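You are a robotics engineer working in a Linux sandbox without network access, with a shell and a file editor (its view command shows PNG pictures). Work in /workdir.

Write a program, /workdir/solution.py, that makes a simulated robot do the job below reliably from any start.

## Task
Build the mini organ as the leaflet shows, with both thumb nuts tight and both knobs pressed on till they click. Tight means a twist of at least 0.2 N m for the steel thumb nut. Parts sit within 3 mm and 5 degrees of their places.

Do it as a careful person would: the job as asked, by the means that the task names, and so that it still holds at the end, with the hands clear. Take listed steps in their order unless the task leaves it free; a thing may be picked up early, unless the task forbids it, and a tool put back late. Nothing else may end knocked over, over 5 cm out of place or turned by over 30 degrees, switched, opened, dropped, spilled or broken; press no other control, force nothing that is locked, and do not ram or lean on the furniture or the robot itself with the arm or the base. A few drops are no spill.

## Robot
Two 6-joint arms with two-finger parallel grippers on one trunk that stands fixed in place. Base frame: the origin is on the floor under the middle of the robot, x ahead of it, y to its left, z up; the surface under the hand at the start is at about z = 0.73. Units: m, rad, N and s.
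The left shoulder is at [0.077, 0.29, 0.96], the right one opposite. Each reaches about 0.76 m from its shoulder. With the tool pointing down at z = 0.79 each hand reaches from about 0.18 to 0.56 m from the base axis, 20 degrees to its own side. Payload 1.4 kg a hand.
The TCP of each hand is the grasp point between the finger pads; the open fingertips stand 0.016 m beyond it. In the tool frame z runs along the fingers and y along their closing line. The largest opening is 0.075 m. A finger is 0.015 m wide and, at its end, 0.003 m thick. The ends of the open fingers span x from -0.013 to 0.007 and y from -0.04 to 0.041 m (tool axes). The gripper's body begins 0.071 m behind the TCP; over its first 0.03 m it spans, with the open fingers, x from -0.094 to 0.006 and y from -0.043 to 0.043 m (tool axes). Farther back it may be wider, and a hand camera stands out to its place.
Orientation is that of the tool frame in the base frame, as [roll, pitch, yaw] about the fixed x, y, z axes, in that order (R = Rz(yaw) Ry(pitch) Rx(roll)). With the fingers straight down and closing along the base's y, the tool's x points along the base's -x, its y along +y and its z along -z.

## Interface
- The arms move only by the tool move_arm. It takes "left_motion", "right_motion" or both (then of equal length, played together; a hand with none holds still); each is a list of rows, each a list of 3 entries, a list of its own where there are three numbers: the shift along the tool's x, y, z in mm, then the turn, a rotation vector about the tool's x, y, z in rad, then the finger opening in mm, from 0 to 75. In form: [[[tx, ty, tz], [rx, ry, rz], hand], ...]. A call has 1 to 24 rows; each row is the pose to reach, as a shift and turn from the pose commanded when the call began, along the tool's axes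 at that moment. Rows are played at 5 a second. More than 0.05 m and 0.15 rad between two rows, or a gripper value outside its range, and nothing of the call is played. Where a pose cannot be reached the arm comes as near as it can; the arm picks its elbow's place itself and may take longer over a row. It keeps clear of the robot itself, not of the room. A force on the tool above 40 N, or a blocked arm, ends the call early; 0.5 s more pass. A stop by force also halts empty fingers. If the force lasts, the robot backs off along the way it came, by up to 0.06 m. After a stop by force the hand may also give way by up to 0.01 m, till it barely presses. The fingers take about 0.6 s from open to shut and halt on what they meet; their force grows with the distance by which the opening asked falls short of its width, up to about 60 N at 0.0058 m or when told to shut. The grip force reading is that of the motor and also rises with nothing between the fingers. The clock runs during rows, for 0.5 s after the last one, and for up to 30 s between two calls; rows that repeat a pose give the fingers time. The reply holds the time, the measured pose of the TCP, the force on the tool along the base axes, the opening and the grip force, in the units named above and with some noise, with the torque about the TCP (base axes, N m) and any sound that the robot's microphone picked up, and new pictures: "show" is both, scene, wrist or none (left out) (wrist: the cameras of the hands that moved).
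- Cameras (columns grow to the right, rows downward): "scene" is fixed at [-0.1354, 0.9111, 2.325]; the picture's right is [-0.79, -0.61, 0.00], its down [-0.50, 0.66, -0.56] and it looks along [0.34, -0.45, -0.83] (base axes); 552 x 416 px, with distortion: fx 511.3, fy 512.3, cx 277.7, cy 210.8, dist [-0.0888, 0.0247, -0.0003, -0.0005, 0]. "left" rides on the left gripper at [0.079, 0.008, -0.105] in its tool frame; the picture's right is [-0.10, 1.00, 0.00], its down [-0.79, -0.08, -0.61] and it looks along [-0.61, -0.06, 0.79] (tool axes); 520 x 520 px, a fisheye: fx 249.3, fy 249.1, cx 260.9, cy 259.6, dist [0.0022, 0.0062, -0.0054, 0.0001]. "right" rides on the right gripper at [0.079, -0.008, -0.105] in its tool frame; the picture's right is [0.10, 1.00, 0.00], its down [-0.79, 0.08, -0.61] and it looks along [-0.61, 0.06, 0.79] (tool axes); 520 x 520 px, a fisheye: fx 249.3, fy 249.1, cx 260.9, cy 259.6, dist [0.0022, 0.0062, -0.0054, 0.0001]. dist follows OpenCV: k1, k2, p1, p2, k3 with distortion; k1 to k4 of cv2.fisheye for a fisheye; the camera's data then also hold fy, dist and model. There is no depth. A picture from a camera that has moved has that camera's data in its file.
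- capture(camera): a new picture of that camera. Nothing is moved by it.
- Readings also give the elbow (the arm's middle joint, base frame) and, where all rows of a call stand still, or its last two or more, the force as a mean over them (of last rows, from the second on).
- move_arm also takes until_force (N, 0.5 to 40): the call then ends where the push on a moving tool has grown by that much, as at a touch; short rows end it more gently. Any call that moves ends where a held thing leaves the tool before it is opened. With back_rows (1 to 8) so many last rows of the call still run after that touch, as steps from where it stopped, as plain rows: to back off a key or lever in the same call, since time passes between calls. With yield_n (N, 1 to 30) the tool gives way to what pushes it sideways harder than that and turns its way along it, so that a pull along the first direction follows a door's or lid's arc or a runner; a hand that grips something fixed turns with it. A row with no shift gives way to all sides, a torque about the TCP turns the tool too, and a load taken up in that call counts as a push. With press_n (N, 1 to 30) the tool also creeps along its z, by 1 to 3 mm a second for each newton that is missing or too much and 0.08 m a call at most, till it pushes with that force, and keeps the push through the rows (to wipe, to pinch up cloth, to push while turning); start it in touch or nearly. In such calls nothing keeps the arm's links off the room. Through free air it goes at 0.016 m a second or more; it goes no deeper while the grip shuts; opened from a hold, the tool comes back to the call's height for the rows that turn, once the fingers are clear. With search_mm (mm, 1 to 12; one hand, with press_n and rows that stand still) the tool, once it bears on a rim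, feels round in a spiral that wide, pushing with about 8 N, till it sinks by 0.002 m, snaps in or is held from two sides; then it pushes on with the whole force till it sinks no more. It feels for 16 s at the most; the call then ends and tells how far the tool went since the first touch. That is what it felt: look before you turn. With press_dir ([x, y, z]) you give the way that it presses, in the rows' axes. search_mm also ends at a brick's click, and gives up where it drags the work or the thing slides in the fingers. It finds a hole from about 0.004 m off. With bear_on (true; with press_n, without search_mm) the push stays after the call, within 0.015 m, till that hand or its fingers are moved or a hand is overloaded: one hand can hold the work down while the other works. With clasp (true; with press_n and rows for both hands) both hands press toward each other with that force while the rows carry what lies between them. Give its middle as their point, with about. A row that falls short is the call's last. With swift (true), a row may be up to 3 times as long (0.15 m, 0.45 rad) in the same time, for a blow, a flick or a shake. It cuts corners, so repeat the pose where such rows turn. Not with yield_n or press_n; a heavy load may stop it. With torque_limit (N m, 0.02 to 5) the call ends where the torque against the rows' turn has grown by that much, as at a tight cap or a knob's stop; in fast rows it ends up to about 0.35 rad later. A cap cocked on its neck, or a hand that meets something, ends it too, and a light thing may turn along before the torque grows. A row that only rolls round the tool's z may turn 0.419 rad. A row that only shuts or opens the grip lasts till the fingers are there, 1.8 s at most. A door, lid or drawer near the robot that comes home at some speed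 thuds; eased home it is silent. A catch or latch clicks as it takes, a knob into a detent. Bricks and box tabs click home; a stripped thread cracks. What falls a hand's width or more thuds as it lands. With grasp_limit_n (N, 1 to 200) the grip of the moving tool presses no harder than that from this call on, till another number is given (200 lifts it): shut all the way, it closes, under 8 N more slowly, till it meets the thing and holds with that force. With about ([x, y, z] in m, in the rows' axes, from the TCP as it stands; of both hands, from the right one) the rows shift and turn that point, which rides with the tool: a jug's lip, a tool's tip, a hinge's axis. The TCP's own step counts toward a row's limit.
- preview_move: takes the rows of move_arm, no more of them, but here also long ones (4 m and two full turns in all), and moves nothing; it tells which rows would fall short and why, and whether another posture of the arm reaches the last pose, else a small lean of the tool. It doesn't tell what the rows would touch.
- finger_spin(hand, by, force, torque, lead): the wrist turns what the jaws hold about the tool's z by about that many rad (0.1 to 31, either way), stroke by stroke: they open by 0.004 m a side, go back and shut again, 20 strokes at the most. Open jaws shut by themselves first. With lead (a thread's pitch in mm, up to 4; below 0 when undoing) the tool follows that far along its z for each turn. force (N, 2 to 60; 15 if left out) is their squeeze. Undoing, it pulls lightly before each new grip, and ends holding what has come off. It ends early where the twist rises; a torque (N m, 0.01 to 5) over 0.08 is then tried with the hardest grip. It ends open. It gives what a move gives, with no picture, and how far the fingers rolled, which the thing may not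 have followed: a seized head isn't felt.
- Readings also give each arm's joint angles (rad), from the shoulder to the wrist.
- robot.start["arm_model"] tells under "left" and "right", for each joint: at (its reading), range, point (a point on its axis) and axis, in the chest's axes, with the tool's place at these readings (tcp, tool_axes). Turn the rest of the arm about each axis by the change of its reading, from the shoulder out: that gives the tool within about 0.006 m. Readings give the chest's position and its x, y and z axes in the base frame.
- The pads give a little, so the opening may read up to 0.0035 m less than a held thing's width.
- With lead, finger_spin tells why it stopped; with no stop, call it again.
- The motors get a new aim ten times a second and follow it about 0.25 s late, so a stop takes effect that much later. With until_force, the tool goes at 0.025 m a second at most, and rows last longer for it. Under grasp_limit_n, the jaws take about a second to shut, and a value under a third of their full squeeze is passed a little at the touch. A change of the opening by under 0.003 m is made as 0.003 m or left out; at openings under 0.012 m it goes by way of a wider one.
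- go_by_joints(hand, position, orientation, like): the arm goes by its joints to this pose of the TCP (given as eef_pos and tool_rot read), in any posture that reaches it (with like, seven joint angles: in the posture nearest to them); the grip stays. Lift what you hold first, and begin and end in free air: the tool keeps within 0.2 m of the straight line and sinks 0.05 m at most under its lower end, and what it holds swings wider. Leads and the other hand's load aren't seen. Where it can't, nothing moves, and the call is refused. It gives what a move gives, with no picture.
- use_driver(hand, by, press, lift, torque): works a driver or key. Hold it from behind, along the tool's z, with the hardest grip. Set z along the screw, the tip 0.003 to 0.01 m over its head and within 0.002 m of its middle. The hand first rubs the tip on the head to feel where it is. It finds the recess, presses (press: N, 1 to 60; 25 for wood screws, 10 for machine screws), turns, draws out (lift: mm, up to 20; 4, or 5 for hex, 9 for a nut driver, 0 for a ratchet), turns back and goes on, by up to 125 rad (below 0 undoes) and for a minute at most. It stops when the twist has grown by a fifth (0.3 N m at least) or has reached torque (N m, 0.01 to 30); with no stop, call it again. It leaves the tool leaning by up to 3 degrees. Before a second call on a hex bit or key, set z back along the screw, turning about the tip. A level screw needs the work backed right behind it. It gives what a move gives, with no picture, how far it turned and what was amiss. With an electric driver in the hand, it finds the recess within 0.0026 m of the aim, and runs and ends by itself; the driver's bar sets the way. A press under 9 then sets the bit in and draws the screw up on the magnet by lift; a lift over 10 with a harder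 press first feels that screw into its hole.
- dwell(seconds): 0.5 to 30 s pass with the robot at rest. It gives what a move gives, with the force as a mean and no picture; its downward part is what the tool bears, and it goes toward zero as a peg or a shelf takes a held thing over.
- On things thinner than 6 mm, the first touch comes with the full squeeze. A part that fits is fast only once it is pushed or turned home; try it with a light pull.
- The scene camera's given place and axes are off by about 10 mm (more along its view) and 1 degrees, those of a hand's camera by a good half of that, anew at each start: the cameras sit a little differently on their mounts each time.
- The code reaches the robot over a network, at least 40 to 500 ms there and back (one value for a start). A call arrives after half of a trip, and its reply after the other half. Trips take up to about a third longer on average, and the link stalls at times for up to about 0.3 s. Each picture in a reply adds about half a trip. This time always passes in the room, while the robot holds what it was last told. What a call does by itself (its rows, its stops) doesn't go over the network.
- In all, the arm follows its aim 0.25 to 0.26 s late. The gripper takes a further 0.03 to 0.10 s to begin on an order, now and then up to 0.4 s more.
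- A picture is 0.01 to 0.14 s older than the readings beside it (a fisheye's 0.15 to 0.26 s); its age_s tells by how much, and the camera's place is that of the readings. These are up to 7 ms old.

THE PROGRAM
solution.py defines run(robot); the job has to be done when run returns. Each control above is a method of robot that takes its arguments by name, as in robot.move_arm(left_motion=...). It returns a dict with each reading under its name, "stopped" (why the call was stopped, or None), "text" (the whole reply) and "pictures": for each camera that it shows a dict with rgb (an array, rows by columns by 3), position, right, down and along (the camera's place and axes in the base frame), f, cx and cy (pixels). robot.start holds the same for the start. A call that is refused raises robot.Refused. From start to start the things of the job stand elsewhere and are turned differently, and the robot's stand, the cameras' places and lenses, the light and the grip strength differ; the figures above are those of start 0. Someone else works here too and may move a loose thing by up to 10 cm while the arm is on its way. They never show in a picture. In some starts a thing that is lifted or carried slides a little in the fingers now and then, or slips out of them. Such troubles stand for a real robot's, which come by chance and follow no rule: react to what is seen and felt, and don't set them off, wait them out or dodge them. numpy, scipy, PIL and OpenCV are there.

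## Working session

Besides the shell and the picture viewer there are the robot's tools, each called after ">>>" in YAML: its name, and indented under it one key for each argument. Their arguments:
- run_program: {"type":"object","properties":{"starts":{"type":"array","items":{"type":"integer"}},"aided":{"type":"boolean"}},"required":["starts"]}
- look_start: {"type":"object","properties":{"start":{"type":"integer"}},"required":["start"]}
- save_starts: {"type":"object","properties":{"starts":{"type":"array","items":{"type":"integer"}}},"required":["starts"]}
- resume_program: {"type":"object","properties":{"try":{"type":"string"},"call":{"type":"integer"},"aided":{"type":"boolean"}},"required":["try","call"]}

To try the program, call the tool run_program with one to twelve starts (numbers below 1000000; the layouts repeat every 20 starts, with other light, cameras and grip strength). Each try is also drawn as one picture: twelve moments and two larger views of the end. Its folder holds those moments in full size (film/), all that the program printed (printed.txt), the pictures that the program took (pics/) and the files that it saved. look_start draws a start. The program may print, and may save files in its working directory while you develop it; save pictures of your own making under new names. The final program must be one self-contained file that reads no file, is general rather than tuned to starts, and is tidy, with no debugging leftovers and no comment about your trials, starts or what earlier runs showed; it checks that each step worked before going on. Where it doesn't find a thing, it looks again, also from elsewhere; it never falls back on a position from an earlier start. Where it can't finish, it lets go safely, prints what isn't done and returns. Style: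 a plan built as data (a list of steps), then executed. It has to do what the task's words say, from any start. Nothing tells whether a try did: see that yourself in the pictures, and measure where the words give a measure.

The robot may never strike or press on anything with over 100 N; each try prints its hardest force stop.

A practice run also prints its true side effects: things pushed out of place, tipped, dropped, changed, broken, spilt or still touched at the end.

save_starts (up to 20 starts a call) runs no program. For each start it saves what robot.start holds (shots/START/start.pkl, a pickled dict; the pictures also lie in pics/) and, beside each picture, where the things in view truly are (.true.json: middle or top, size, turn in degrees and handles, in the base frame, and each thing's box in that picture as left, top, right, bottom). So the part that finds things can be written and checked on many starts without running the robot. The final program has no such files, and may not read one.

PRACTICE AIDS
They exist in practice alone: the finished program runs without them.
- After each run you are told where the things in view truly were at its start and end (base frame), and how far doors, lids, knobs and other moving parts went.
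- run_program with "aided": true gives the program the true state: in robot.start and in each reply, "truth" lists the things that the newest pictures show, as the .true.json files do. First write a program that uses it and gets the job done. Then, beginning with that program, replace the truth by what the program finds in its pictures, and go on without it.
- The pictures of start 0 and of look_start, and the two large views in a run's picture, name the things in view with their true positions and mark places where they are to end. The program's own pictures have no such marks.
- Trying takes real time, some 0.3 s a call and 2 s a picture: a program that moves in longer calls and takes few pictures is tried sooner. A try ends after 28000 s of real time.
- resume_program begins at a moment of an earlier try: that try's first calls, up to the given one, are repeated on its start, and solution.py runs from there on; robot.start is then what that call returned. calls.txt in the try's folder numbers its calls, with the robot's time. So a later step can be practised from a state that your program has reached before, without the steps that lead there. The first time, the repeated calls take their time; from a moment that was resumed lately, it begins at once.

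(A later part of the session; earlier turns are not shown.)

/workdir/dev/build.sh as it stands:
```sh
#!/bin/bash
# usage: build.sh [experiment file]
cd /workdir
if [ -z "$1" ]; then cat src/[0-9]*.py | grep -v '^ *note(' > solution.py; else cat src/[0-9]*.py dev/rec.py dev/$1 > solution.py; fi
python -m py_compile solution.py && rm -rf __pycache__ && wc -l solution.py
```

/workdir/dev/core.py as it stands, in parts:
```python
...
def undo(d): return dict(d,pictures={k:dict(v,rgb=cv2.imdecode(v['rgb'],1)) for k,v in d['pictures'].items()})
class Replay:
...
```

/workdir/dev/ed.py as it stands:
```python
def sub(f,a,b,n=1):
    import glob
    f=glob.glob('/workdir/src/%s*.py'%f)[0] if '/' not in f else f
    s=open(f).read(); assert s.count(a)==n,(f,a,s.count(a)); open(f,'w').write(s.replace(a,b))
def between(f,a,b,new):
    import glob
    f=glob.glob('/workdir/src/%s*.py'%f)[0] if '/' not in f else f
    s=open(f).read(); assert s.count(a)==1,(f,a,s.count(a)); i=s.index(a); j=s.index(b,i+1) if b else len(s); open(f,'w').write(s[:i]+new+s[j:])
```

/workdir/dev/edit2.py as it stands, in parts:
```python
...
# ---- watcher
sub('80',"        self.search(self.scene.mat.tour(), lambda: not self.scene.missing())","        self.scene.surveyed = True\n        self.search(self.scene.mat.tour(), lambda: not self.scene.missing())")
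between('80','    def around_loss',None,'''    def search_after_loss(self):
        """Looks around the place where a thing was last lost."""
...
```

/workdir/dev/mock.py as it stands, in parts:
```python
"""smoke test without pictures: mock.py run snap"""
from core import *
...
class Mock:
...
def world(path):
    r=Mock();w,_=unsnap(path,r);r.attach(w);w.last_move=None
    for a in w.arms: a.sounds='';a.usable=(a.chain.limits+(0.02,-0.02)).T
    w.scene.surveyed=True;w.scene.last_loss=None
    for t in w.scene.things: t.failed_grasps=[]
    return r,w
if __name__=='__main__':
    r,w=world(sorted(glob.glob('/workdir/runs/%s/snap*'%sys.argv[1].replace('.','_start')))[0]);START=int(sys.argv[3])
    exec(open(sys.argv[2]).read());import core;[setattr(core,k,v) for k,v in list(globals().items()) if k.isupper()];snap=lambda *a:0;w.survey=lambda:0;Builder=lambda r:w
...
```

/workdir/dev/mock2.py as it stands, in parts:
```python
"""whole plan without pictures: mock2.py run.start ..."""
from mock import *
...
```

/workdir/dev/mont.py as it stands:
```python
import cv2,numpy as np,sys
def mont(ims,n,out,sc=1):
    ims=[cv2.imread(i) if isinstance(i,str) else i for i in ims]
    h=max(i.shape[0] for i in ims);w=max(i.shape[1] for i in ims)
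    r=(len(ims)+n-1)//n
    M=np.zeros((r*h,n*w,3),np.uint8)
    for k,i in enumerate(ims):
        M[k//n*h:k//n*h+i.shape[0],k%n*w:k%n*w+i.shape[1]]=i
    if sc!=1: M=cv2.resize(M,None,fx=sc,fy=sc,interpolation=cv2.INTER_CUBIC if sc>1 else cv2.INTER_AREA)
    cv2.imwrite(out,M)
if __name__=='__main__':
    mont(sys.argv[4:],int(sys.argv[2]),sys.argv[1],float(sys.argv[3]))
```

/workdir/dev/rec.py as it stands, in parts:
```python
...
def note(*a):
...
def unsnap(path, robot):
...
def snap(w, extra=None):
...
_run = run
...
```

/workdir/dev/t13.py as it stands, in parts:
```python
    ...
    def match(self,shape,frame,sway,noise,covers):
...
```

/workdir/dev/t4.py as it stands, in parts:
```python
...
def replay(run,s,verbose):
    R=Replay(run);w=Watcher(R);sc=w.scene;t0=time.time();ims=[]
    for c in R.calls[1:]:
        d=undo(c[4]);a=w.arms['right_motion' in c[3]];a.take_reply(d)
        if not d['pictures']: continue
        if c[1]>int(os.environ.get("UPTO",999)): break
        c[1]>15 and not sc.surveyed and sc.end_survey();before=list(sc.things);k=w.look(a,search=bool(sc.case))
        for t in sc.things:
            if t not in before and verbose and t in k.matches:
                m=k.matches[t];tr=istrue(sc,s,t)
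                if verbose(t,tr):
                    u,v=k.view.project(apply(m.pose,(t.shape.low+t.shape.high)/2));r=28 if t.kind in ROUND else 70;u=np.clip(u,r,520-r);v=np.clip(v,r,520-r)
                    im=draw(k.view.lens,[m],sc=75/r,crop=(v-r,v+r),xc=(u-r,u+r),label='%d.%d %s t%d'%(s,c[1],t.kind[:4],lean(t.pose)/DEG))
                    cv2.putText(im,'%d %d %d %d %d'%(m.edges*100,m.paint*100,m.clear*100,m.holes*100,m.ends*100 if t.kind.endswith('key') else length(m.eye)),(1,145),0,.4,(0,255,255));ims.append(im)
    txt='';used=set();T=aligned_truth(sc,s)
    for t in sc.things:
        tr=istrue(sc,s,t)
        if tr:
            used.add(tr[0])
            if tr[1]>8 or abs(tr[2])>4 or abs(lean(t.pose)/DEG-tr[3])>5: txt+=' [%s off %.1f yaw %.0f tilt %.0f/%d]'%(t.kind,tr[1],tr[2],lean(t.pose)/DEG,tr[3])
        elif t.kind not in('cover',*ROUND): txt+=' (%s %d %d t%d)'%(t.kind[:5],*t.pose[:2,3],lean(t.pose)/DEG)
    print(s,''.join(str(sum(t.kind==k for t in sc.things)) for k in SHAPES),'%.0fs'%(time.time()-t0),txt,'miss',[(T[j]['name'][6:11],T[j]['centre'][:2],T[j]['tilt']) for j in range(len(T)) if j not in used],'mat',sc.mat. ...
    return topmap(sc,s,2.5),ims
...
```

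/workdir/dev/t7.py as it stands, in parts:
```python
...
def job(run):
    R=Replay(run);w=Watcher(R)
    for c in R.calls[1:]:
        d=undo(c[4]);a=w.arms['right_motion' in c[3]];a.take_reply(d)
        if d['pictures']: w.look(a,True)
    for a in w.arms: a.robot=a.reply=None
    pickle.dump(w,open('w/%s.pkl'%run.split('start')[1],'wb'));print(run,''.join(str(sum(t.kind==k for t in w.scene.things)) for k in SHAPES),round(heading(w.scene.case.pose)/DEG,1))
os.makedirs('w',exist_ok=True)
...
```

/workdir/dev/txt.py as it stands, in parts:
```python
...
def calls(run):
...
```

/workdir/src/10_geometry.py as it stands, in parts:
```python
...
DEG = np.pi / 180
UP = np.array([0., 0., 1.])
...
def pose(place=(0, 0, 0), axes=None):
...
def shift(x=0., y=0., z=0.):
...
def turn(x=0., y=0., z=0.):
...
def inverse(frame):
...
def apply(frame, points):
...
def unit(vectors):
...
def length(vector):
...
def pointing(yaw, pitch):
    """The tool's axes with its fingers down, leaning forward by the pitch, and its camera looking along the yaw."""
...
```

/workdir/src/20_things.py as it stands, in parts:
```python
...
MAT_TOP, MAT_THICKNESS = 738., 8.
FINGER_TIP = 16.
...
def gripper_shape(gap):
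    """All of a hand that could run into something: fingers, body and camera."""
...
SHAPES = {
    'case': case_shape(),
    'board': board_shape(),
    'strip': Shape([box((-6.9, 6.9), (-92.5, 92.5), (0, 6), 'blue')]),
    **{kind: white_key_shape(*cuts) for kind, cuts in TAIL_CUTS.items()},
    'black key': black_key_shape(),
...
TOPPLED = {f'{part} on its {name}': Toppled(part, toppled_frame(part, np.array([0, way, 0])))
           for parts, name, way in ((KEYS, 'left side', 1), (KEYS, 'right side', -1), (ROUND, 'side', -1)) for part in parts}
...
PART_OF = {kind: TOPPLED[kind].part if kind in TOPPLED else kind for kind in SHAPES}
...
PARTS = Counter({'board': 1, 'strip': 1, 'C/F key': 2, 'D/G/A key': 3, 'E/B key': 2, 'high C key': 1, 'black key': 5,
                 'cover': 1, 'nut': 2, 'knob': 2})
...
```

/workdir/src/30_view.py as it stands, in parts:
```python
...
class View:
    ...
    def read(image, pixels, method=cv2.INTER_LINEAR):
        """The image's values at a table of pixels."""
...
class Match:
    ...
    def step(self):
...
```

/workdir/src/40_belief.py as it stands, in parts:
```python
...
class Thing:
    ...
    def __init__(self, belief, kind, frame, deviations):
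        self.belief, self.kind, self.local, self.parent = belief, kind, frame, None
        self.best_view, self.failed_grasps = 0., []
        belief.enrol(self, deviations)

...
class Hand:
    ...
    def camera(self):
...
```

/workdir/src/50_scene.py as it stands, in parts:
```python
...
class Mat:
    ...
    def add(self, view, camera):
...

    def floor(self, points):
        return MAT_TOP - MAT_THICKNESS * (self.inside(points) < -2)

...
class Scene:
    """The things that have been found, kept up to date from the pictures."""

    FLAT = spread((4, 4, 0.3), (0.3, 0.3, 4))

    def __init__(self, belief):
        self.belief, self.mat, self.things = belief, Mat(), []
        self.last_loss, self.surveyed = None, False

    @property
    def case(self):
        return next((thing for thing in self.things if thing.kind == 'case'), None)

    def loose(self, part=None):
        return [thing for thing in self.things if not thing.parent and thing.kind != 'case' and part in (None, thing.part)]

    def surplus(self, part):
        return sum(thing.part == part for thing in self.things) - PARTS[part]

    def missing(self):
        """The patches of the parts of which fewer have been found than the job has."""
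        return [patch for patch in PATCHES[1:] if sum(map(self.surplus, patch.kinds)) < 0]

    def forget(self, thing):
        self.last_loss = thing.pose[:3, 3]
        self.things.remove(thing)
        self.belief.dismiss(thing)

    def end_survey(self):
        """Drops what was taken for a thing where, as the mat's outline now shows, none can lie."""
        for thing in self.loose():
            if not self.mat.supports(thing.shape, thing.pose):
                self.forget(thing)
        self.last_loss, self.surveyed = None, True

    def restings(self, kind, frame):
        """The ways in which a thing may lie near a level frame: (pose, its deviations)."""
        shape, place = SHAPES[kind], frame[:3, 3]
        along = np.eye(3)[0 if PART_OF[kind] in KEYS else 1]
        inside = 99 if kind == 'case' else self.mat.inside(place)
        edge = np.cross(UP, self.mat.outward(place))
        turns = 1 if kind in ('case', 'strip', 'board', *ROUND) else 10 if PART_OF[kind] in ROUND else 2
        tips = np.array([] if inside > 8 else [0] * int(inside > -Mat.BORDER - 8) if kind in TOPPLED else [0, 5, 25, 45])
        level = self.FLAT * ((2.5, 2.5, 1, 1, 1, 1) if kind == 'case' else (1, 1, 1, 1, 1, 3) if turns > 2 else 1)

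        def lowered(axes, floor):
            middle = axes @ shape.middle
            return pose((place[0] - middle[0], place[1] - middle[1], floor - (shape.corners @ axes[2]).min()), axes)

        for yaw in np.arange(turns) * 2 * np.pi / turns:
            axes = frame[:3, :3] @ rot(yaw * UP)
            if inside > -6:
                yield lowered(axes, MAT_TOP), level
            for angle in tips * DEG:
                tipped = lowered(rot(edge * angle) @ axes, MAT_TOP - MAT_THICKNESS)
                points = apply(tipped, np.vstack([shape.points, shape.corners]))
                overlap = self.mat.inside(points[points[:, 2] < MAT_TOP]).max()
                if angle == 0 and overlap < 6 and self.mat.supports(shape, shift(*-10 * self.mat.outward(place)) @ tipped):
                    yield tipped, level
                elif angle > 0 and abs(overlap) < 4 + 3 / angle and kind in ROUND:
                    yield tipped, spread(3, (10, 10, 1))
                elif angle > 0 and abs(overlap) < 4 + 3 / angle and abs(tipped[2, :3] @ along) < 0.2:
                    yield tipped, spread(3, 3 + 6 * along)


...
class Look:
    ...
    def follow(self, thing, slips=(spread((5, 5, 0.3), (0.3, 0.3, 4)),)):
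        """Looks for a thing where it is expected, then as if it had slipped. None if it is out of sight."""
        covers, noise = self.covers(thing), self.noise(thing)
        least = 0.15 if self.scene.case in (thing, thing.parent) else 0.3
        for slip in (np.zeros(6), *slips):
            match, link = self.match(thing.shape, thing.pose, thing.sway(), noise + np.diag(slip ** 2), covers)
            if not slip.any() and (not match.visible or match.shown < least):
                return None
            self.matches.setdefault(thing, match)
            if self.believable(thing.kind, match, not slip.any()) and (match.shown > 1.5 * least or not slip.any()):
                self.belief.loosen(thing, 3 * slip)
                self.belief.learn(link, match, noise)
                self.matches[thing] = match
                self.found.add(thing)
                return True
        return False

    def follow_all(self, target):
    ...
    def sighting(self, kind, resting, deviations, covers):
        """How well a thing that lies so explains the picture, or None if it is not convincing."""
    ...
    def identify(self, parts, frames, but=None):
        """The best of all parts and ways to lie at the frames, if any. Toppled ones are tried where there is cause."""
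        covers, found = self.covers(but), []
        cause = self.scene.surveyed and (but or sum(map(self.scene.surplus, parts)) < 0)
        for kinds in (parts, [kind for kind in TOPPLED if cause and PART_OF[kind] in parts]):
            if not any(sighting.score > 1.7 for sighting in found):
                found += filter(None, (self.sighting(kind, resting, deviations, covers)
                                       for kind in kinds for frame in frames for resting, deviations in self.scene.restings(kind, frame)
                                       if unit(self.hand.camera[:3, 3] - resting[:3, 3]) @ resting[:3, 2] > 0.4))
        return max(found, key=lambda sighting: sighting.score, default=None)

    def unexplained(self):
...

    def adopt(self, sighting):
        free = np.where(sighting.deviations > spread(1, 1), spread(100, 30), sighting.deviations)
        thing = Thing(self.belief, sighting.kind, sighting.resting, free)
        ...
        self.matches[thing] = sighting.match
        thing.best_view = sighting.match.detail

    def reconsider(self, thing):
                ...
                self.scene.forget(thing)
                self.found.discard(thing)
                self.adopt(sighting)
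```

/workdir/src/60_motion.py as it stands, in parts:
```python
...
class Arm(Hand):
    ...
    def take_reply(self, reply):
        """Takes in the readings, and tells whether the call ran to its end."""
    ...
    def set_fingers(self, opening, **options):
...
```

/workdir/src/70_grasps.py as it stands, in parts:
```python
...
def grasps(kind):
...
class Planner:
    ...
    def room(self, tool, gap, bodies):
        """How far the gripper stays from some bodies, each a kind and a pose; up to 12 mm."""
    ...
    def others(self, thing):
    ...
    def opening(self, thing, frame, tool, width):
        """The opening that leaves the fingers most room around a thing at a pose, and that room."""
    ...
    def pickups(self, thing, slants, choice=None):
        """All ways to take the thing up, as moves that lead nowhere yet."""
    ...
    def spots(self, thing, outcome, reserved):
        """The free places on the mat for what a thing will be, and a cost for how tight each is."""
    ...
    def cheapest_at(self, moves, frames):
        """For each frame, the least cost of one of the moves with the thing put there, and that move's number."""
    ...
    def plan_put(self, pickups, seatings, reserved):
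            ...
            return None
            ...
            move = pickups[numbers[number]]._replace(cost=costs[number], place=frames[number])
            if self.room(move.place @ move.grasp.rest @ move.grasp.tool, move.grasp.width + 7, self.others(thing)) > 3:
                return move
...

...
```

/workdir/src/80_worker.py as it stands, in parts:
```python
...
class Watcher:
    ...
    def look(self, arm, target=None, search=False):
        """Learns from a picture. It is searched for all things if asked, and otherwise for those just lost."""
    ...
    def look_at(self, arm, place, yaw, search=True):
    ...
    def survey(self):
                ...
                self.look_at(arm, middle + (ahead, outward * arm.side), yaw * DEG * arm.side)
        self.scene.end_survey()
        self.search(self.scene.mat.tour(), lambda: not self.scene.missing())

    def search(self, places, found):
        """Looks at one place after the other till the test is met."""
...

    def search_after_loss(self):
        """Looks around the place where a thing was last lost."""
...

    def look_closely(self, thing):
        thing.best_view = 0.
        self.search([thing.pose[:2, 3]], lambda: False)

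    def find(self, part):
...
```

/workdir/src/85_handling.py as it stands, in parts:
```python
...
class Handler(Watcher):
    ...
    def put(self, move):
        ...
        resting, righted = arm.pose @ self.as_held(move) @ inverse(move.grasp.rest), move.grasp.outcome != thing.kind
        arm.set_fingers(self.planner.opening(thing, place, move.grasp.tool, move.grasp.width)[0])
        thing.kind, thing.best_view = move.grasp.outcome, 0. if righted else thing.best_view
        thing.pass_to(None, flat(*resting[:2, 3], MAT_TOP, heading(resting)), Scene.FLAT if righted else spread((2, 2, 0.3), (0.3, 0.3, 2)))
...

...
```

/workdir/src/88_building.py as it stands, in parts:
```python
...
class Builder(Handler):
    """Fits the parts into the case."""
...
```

View /workdir/dev/v/a.png

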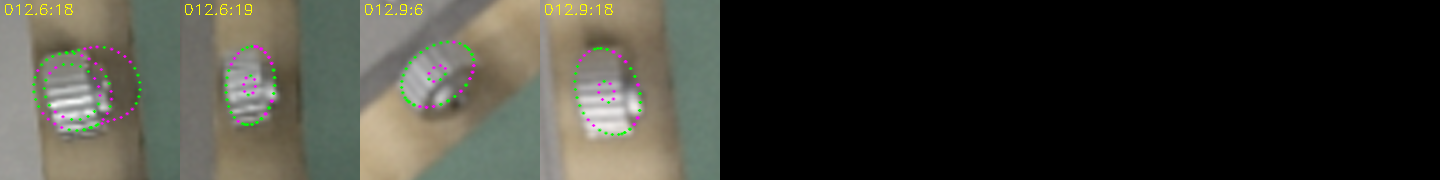

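```bash
cd /workdir/dev; python - <<'E'
from ed import *
sub('80',"        self.scene.end_survey()\n","        self.scene.surveyed = True\n")
between('50',"    def end_survey(self):","    def restings(","")
sub('40',"        self.best_view, self.failed_grasps = 0., []\n","        self.best_view, self.failed_grasps, self.seen_from = 0., [], []\n")
sub('40',"""    @property
    def shape(self):
        return SHAPES[self.kind]
""","""    @property
    def shape(self):
        return SHAPES[self.kind]

    @property
    def sure(self):
        \"\"\"Whether it has been seen from places well apart, which a mere likeness in the background would not be.\"\"\"
        return length(np.ptp(self.seen_from, axis=0)) > 55
""")
sub('50',"""                self.found.add(thing)
                return True
""","""                self.found.add(thing)
                thing.seen_from.append(self.hand.camera[:3, 3])
                return True
""")
sub('50',"""        cause = self.scene.surveyed and (but or sum(map(self.scene.surplus, parts)) < 0)
        for kinds in (parts, [kind for kind in TOPPLED if cause and PART_OF[kind] in parts]):
            if not any(sighting.score > 1.7 for sighting in found):
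                found += filter(None, (self.sighting(kind, resting, deviations, covers)
                                       for kind in kinds for frame in frames for resting, deviations in self.scene.restings(kind, frame)
                                       if unit(self.hand.camera[:3, 3] - resting[:3, 3]) @ resting[:3, 2] > 0.4))
        return max(found, key=lambda sighting: sighting.score, default=None)
""","""        lacking = sum(thing.sure and thing.part in parts for thing in self.scene.things) < sum(PARTS[part] for part in parts)
        for kinds in (parts, [kind for kind in TOPPLED if PART_OF[kind] in parts]):
            found += filter(None, (self.sighting(kind, resting, deviations, covers)
                                   for kind in kinds for frame in frames for resting, deviations in self.scene.restings(kind, frame)
                                   if unit(self.hand.camera[:3, 3] - resting[:3, 3]) @ resting[:3, 2] > 0.4))
            if any(sighting.score > 1.7 for sighting in found) or not (self.scene.surveyed and (but or found or lacking)):
                break
        return max(found, key=lambda sighting: sighting.score, default=None)
""")
sub('50',"""    def adopt(self, sighting):
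""","""    def adopt(self, sighting, seen_from=()):
""")
sub('50',"""        thing.best_view = sighting.match.detail
""","""        thing.best_view, thing.seen_from = sighting.match.detail, [*seen_from, self.hand.camera[:3, 3]]
""")
sub('50',"""                self.found.discard(thing)
                self.adopt(sighting)
""","""                self.found.discard(thing)
                self.adopt(sighting, thing.seen_from)
""")
sub('50',"""    def floor(self, points):""","""    def nearest(self, place):
        \"\"\"The point of the mat that is nearest to a place.\"\"\"
        local = apply(inverse(self.frame), (*place[:2], MAT_TOP))[:2]
        return apply(self.frame, (*local.clip(-self.half, self.half), 0))

    def floor(self, points):""")
between('80',"    def search(self, places, found):","    def search_after_loss",'''    def look_down_on(self, place):
        self.look_at(self.arms[int(place[1] < 0)], self.scene.mat.nearest(place), 0)

    def verify(self):
        """Looks again, from elsewhere, at the things that have only been seen from one place."""
        for thing in self.scene.loose():
            place = self.scene.mat.nearest(thing.pose[:3, 3])
            for aside in ((0, 0, 0), (-80, 0, 0), (0, -80 * np.sign(place[1]), 0)):
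                if thing in self.scene.things and not thing.sure:
                    note('verify', thing.kind, thing.pose[:2, 3])
                    self.look_down_on(place + aside)
            if thing in self.scene.things and not thing.sure:
                self.scene.forget(thing)

    def search(self, places, found):
        """Looks at one place after the other till the test is met."""
        self.verify()
        for place in places:
            if not found():
                note('search', place, [p.kinds[0] for p in self.scene.missing()])
                self.look_down_on(place)
                self.verify()

''')
sub('80',"        self.search([thing.pose[:2, 3]], lambda: False)\n","        self.look_down_on(thing.pose[:3, 3])\n")
sub('50',"""        self.last_loss = thing.pose[:3, 3]
""","""        self.last_loss = thing.pose[:3, 3] if thing.sure else self.last_loss
""")
for f in('t4.py','t13.py'):
    s=open(f).read();s=s.replace("c[1]>15 and not sc.surveyed and sc.end_survey();","sc.surveyed=c[1]>15;");open(f,'w').write(s)
s=open('t4.py').read();s=s.replace("'mat',sc.mat.half.round()","'unsure',[(t.kind,*t.pose[:2,3].round().tolist()) for t in sc.things if not t.sure]");open('t4.py','w').write(s)
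s=open('mock.py').read();s=s.replace("t.failed_grasps=[]","t.failed_grasps=[];t.seen_from=[np.zeros(3),np.ones(3)*99]");open('mock.py','w').write(s)
E
python t13.py 012.6:20:268,385 012.9:20:237,520; cp v/a.png v/c.png; UPTO=15 python t4.py False '012_start[01345]' '012_start1[234]' | cut -c1-330
```

```text
== 012.6
18 knob 1.33(55 59 80 50) | nut~ 1.55(70 75 80 50) => [('nut~', 263, 377, 730, -177, 0)]
19 nut~ 1.48(66 59 89 50) => [('nut~', 263, 377, 730, -177, 0)]
28s 1123215132[('nut on its side', [263.0, 377.0])]
== 012.9
6 nut 1.39(60 93 64 0) => []
18 nut 1.56(55 92 92 48) | nut~ 1.46(60 63 93 50) => [('nut~', 238, 524, 730, -178, 0)]
26s 1123215123[('knob on its side', [581.0, 234.0]), ('nut on its side', [238.0, 524.0])]
1 11123215122000000000000 20s  miss [] unsure []
0 11123215122000000000000 25s  [E/B key off 4.6 yaw -0 tilt 6/0] miss [] unsure []
3 11123215122000000000000 21s  miss [] unsure [('nut', 471.0, 419.0)]
4 11123215122000000000000 23s  miss [] unsure []
5 11123215122000000000000 22s  miss [] unsure []
12 11123215122000000000000 22s  miss [] unsure [('nut', 328.0, 468.0)]
13 11123215122000000000000 23s  miss [] unsure []
14 11123215122000000000000 23s  miss [] unsure []
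```

```bash
cd /workdir/dev; cat > mk.py <<'E'
"""mk.py run:upto ... : replay the survey, save w/<run>.pkl"""
from core import *
cv2.setNumThreads(1)
def job(a):
    name,upto=a.split(':');R=Replay(name.replace('.','_start'));w=Builder(R);sc=w.scene
    for c in R.calls[1:int(upto)+1]:
        d=undo(c[4]);a=w.arms['right_motion' in c[3]];a.take_reply(d);a.command=a.reading
        if not d['pictures'] or not a.reply['pictures']: continue
        sc.surveyed=c[1]>15;w.look(a,search=bool(sc.case))
    for a in w.arms: a.robot=None;a.reply=dict(d,pictures={})
    pickle.dump(w,open('w/%s.pkl'%name,'wb'))
    return name+' '+''.join(str(sum(t.part==k for t in sc.things)) for k in PARTS)+str([(t.kind,t.pose[:2,3].round().tolist(),t.sure) for t in sc.things if t.kind in TOPPLED or not t.sure])
if __name__=='__main__':
    import multiprocessing as mp
    print('\n'.join(mp.Pool(2).map(job,sys.argv[1:],1)))
E
python mk.py 012.6:24 012.9:24 012.18:20 011.19:24 011.8:24
python - <<'E'
s=open('mock.py').read()
s=s.replace("r=Mock();w,_=unsnap(path,r);","r=Mock();w=unsnap(path,r);w=w[0] if isinstance(w,tuple) else w\n    for a in w.arms: a.robot=r\n    [w.scene.forget(t) for t in w.scene.loose() if hasattr(t,'seen_from') and not t.sure and w.scene.surplus(t.part)>0]\n    ")
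open('mock.py','w').write(s)
s=open('mock2.py').read()
s=s.replace("world(sorted(","world('w/%s.pkl'%arg if os.path.exists('w/%s.pkl'%arg) else sorted(")
open('mock2.py','w').write(s)
E
timeout 450 python mock2.py 012.{6,9,18} & timeout 450 python mock2.py 011.{19,8}; wait; grep -h -A7 "PLAN.*side" /tmp/mock_012.{6,9,18}.txt /tmp/mock_011.{19,8}.txt | grep PLAN | cut -c1-150
```

```text
012.6 1123215122[('nut on its side', [263.0, 377.0], True)]
012.9 1123215123[('knob on its side', [581.0, 234.0], False), ('nut on its side', [238.0, 524.0], False)]
012.18 1123215122[('D/G/A key on its left side', [422.0, 544.0], True)]
011.19 1123216122[('nut on its side', [458.0, 484.0], True), ('black key', [501.0, 503.0], False)]
011.8 1123216122[('knob on its side', [271.0, 523.0], True), ('black key', [579.0, 573.0], False)]
012.6 left 0 [] calls 370 t 1002 cpu 28 picks 27 []
011.19 left 0 [] calls 402 t 1099 cpu 45 picks 29 []
012.9 left 0 [] calls 354 t 941 cpu 33 picks 23 []
011.8 left 0 [] calls 403 t 1094 cpu 46 picks 28 []
012.18 left 14 put the A key on its pins calls 491 t 1209 cpu 84 picks 50 ['Trouble with "put the A key on its pins": the D/G/A key could not be taken up', 'Trouble with "put the A key on its pins": the D/G/A key could not be taken up']
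PLAN ('nut on its side', [263.0, 377.0], 'left', 'cost 5.5', [-0.0, 3.0, 8.0], 'pitch -37', [336.0, 112.0])
PLAN ('nut', [335.0, 112.0], 'right', 'cost 1.0', [0.0, 0.0, 4.0], 'pitch 0', False)
PLAN ('nut on its side', [238.0, 524.0], 'left', 'cost 3.6', [-0.0, 2.0, 8.0], 'pitch -28', [288.0, 328.0])
PLAN ('nut', [287.0, 328.0], 'left', 'cost 0.0', [0.0, 0.0, 4.0], 'pitch 0', False)
PLAN ('D/G/A key on its left side', [422.0, 544.0], 'left', 'cost 8.9', [-5.0, -0.0, 7.0], 'pitch 0', [408.0, 232.0])
PLAN ('D/G/A key on its left side', [407.0, 232.0], 'left', 'cost 8.7', [-42.0, 0.0, 9.0], 'pitch 0', [408.0, 232.0])
PLAN ('D/G/A key on its left side', [407.0, 231.0], 'left', 'cost 8.7', [-42.0, 0.0, 9.0], 'pitch 0', [408.0, 232.0])
PLAN ('D/G/A key on its left side', [405.0, 232.0], 'left', 'cost 8.7', [-42.0, 0.0, 9.0], 'pitch 0', [408.0, 232.0])
PLAN ('D/G/A key on its left side', [407.0, 233.0], 'left', 'cost 8.7', [-42.0, 0.0, 9.0], 'pitch 0', [408.0, 232.0])
PLAN ('D/G/A key on its left side', [405.0, 234.0], 'left', 'cost 8.7', [-42.0, 0.0, 9.0], 'pitch 0', [408.0, 232.0])
PLAN ('D/G/A key on its left side', [405.0, 233.0], 'left', 'cost 8.7', [-42.0, 0.0, 9.0], 'pitch 0', [408.0, 232.0])
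PLAN ('D/G/A key on its left side', [407.0, 231.0], 'left', 'cost 8.7', [-42.0, 0.0, 9.0], 'pitch 0', [408.0, 232.0])
PLAN ('D/G/A key on its left side', [407.0, 233.0], 'left', 'cost 8.7', [-5.0, -0.0, 7.0], 'pitch 0', [408.0, 232.0])
PLAN ('D/G/A key on its left side', [405.0, 232.0], 'left', 'cost 8.7', [-42.0, 0.0, 9.0], 'pitch 0', [408.0, 232.0])
PLAN ('D/G/A key on its left side', [407.0, 232.0], 'left', 'cost 8.7', [-42.0, 0.0, 9.0], 'pitch 0', [408.0, 232.0])
PLAN ('D/G/A key on its left side', [408.0, 232.0], 'left', 'cost 8.7', [-42.0, -0.0, 9.0], 'pitch 0', [408.0, 232.0])
PLAN ('D/G/A key on its left side', [407.0, 232.0], 'left', 'cost 8.7', [-42.0, 0.0, 9.0], 'pitch 0', [408.0, 232.0])
PLAN ('D/G/A key on its left side', [408.0, 232.0], 'left', 'cost 8.7', [-42.0, -0.0, 9.0], 'pitch 0', [408.0, 232.0])
PLAN ('D/G/A key on its left side', [405.0, 232.0], 'left', 'cost 8.7', [-42.0, -0.0, 9.0], 'pitch 0', [408.0, 232.0])
PLAN ('D/G/A key on its left side', [407.0, 232.0], 'left', 'cost 8.7', [-5.0, -0.0, 7.0], 'pitch 0', [408.0, 232.0])
PLAN ('D/G/A key on its left side', [405.0, 232.0], 'left', 'cost 8.7', [-5.0, -0.0, 7.0], 'pitch 0', [408.0, 232.0])
PLAN ('D/G/A key on its left side', [405.0, 233.0], 'left', 'cost 8.7', [-5.0, -0.0, 7.0], 'pitch 0', [408.0, 232.0])
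PLAN ('D/G/A key on its left side', [405.0, 232.0], 'left', 'cost 8.7', [-5.0, -0.0, 7.0], 'pitch 0', [408.0, 232.0])
PLAN ('D/G/A key on its left side', [405.0, 233.0], 'left', 'cost 8.7', [-5.0, -0.0, 7.0], 'pitch 0', [408.0, 232.0])
PLAN ('D/G/A key on its left side', [405.0, 232.0], 'left', 'cost 8.7', [-5.0, -0.0, 7.0], 'pitch 0', [408.0, 232.0])
PLAN ('D/G/A key on its left side', [405.0, 233.0], 'left', 'cost 8.7', [-42.0, 0.0, 9.0], 'pitch 0', [408.0, 232.0])
PLAN ('D/G/A key on its left side', [408.0, 232.0], 'left', 'cost 8.7', [-42.0, 0.0, 9.0], 'pitch 0', [408.0, 232.0])
PLAN ('D/G/A key on its left side', [408.0, 232.0], 'left', 'cost 8.7', [-42.0, -0.0, 9.0], 'pitch 0', [408.0, 232.0])
PLAN ('D/G/A key on its left side', [407.0, 232.0], 'left', 'cost 8.7', [-42.0, 0.0, 9.0], 'pitch 0', [408.0, 232.0])
PLAN ('D/G/A key on its left side', [408.0, 232.0], 'left', 'cost 8.7', [-42.0, -0.0, 9.0], 'pitch 0', [408.0, 232.0])
PLAN ('D/G/A key on its left side', [405.0, 232.0], 'left', 'cost 8.7', [-42.0, -0.0, 9.0], 'pitch 0', [408.0, 232.0])
PLAN ('D/G/A key on its left side', [407.0, 232.0], 'left', 'cost 8.7', [-5.0, -0.0, 7.0], 'pitch 0', [408.0, 232.0])
PLAN ('D/G/A key on its left side', [405.0, 232.0], 'left', 'cost 8.7', [-5.0, -0.0, 7.0], 'pitch 0', [408.0, 232.0])
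PLAN ('D/G/A key on its left side', [405.0, 233.0], 'left', 'cost 8.7', [-5.0, -0.0, 7.0], 'pitch 0', [408.0, 232.0])
PLAN ('D/G/A key on its left side', [405.0, 232.0], 'left', 'cost 8.7', [-5.0, -0.0, 7.0], 'pitch 0', [408.0, 232.0])
PLAN ('D/G/A key on its left side', [405.0, 232.0], 'left', 'cost 8.7', [-5.0, -0.0, 7.0], 'pitch 0', [408.0, 232.0])
PLAN ('D/G/A key on its left side', [405.0, 232.0], 'left', 'cost 8.7', [-5.0, -0.0, 7.0], 'pitch 0', [408.0, 232.0])
PLAN ('D/G/A key on its left side', [405.0, 232.0], 'left', 'cost 8.7', [-5.0, -0.0, 7.0], 'pitch 0', [408.0, 232.0])
PLAN ('D/G/A key on its left side', [405.0, 232.0], 'left', 'cost 8.7', [-5.0, -0.0, 7.0], 'pitch 0', [408.0, 232.0])
PLAN ('D/G/A key on its left side', [405.0, 232.0], 'left', 'cost 8.7', [-5.0, -0.0, 7.0], 'pitch 0', [408.0, 232.0])
PLAN ('D/G/A key on its left side', [405.0, 232.0], 'left', 'cost 8.7', [-5.0, -0.0, 7.0], 'pitch 0', [408.0, 232.0])
PLAN ('D/G/A key on its left side', [405.0, 232.0], 'left', 'cost 8.7', [-5.0, -0.0, 7.0], 'pitch 0', [408.0, 232.0])
PLAN ('D/G/A key on its left side', [405.0, 232.0], 'left', 'cost 8.7', [-5.0, -0.0, 7.0], 'pitch 0', [408.0, 232.0])
PLAN ('D/G/A key on its left side', [405.0, 232.0], 'left', 'cost 8.7', [-5.0, -0.0, 7.0], 'pitch 0', [408.0, 232.0])
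PLAN ('nut on its side', [458.0, 484.0], 'left', 'cost 6.3', [-0.0, 1.0, 7.0], 'pitch -15', [408.0, -176.0])
PLAN ('nut', [408.0, -176.0], 'right', 'cost 0.0', [0.0, 0.0, 4.0], 'pitch 0', False)
PLAN ('knob on its side', [271.0, 523.0], 'left', 'cost 3.5', [-0.0, 1.0, 6.0], 'pitch -15', [312.0, 376.0])
PLAN ('knob', [312.0, 375.0], 'left', 'cost 0.0', [0.0, 0.0, 4.0], 'pitch 0', False)
```

```bash
cd /workdir/dev; cat > m4.py <<'E'
from mock import *
r,w=world('w/012.18.pkl');p=w.planner
for k in TOPPLED: print(k,sum(g.outcome!=k for g in grasps(k)),end='; ')
t=[t for t in w.scene.things if t.kind in TOPPLED][0];print(t.kind)
part,frame=TOPPLED[t.kind];print(frame)
for (point, depth, closing, width, leans), flip, pitch in itertools.product(TOPPLED_HOLDS[part], (1,), (0,15)):
    across = flip * frame[:3, :3] @ closing
    tool = shift(*apply(frame, point)) @ pointing(np.arctan2(-across[0], across[1]), pitch * DEG) @ shift(z=depth - FINGER_TIP)
    rest = turn(*unit(np.cross(UP, frame[:3, 2])) * 32 * DEG) @ inverse(frame)
    rest = shift(z=-apply(rest, SHAPES[t.kind].corners)[:, 2].min()) @ rest
    print(point,pitch,np.sort(apply(rest @ tool, gripper_shape(round(width)).corners)[:, 2])[:3],np.sort(apply(rest @ tool, gripper_shape(round(width+7)).corners)[:, 2])[:3])
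P=[m for m in p.pickups(t,p.SLANTS[:1]) if m.grasp.outcome==t.part];print([round(m.cost,1) for m in P])
fr,c=p.spots(t,t.part,[]);a=p.cheapest_at(P,fr)[0];print(np.sort(a)[:5],np.sort(a+c)[:5])
E
python m4.py
```

```text
C/F key on its left side 8; D/G/A key on its left side 8; E/B key on its left side 8; high C key on its left side 8; black key on its left side 5; C/F key on its right side 8; D/G/A key on its right side 8; E/B key on its right side 8; high C key on its right side 8; black key on its right side 5; nut on its side 8; knob on its side 8; D/G/A key on its left side
[[ 1.  -0.1  0.  -0. ]
 [-0.   0.   1.  -8. ]
 [-0.1 -1.   0.   9.6]
 [ 0.   0.   0.   1. ]]
(-42, 0, 8) 0 [1.9 2.3 4.2] [-1.1 -0.7  1.2]
(-42, 0, 8) 15 [1.1 3.1 3.4] [-1.9  0.1  0.4]
(-5, 0, 8) 0 [1.9 2.3 4.2] [-1.1 -0.7  1.2]
(-5, 0, 8) 15 [1.1 3.1 3.4] [-1.9  0.1  0.4]
[np.float64(1.6), np.float64(1.6), np.float64(1.7), np.float64(1.7)]
[1.6 1.6 1.6 1.6 1.6] [5.8 5.8 6.1 6.1 6.1]
```

```bash
cd /workdir/dev; python - <<'E'
from ed import *
sub('70',"""            if self.room(move.place @ move.grasp.rest @ move.grasp.tool, move.grasp.width + 7, self.others(thing)) > 3:""","""            if self.room(shift(z=3) @ move.place @ move.grasp.rest @ move.grasp.tool, move.grasp.width + 7, self.others(thing)) > 3:""")
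sub('85',"""        arm.set_fingers(self.planner.opening(thing, place, move.grasp.tool, move.grasp.width)[0])
""","""        arm.set_fingers(move.grasp.width + 8 if righted else self.planner.opening(thing, place, move.grasp.tool, move.grasp.width)[0])
""")
E
python mock2.py 012.18; grep -h -A7 "PLAN.*side" /tmp/mock_012.18.txt | grep PLAN | cut -c1-150 | head -4
cat > x4.py <<'E'
T_MAX = 1700
_attempt = attempt
def attempt(robot, builder, step):
    note('STEP', step.name)
    if robot.t > T_MAX and 'hands' not in step.name: return False
    ok = _attempt(robot, builder, step); snap(builder)
    if not ok: print('FAILED', step.name); note('FAILED', step.name)
    return True
ATTEMPTS = 3
def experiment(r): _run(r)
E
./build.sh && ./build.sh x4.py
```

```text
012.18 left 0 [] calls 413 t 1124 cpu 27 picks 30 []
PLAN ('D/G/A key on its left side', [422.0, 544.0], 'left', 'cost 4.1', [-42.0, -0.0, 9.0], 'pitch 0', [552.0, 256.0])
PLAN ('D/G/A key', [553.0, 256.0], 'left', 'cost 0.1', [-12.0, 0.0, 4.0], 'pitch 5', False)
2195 solution.py
2285 solution.py
```

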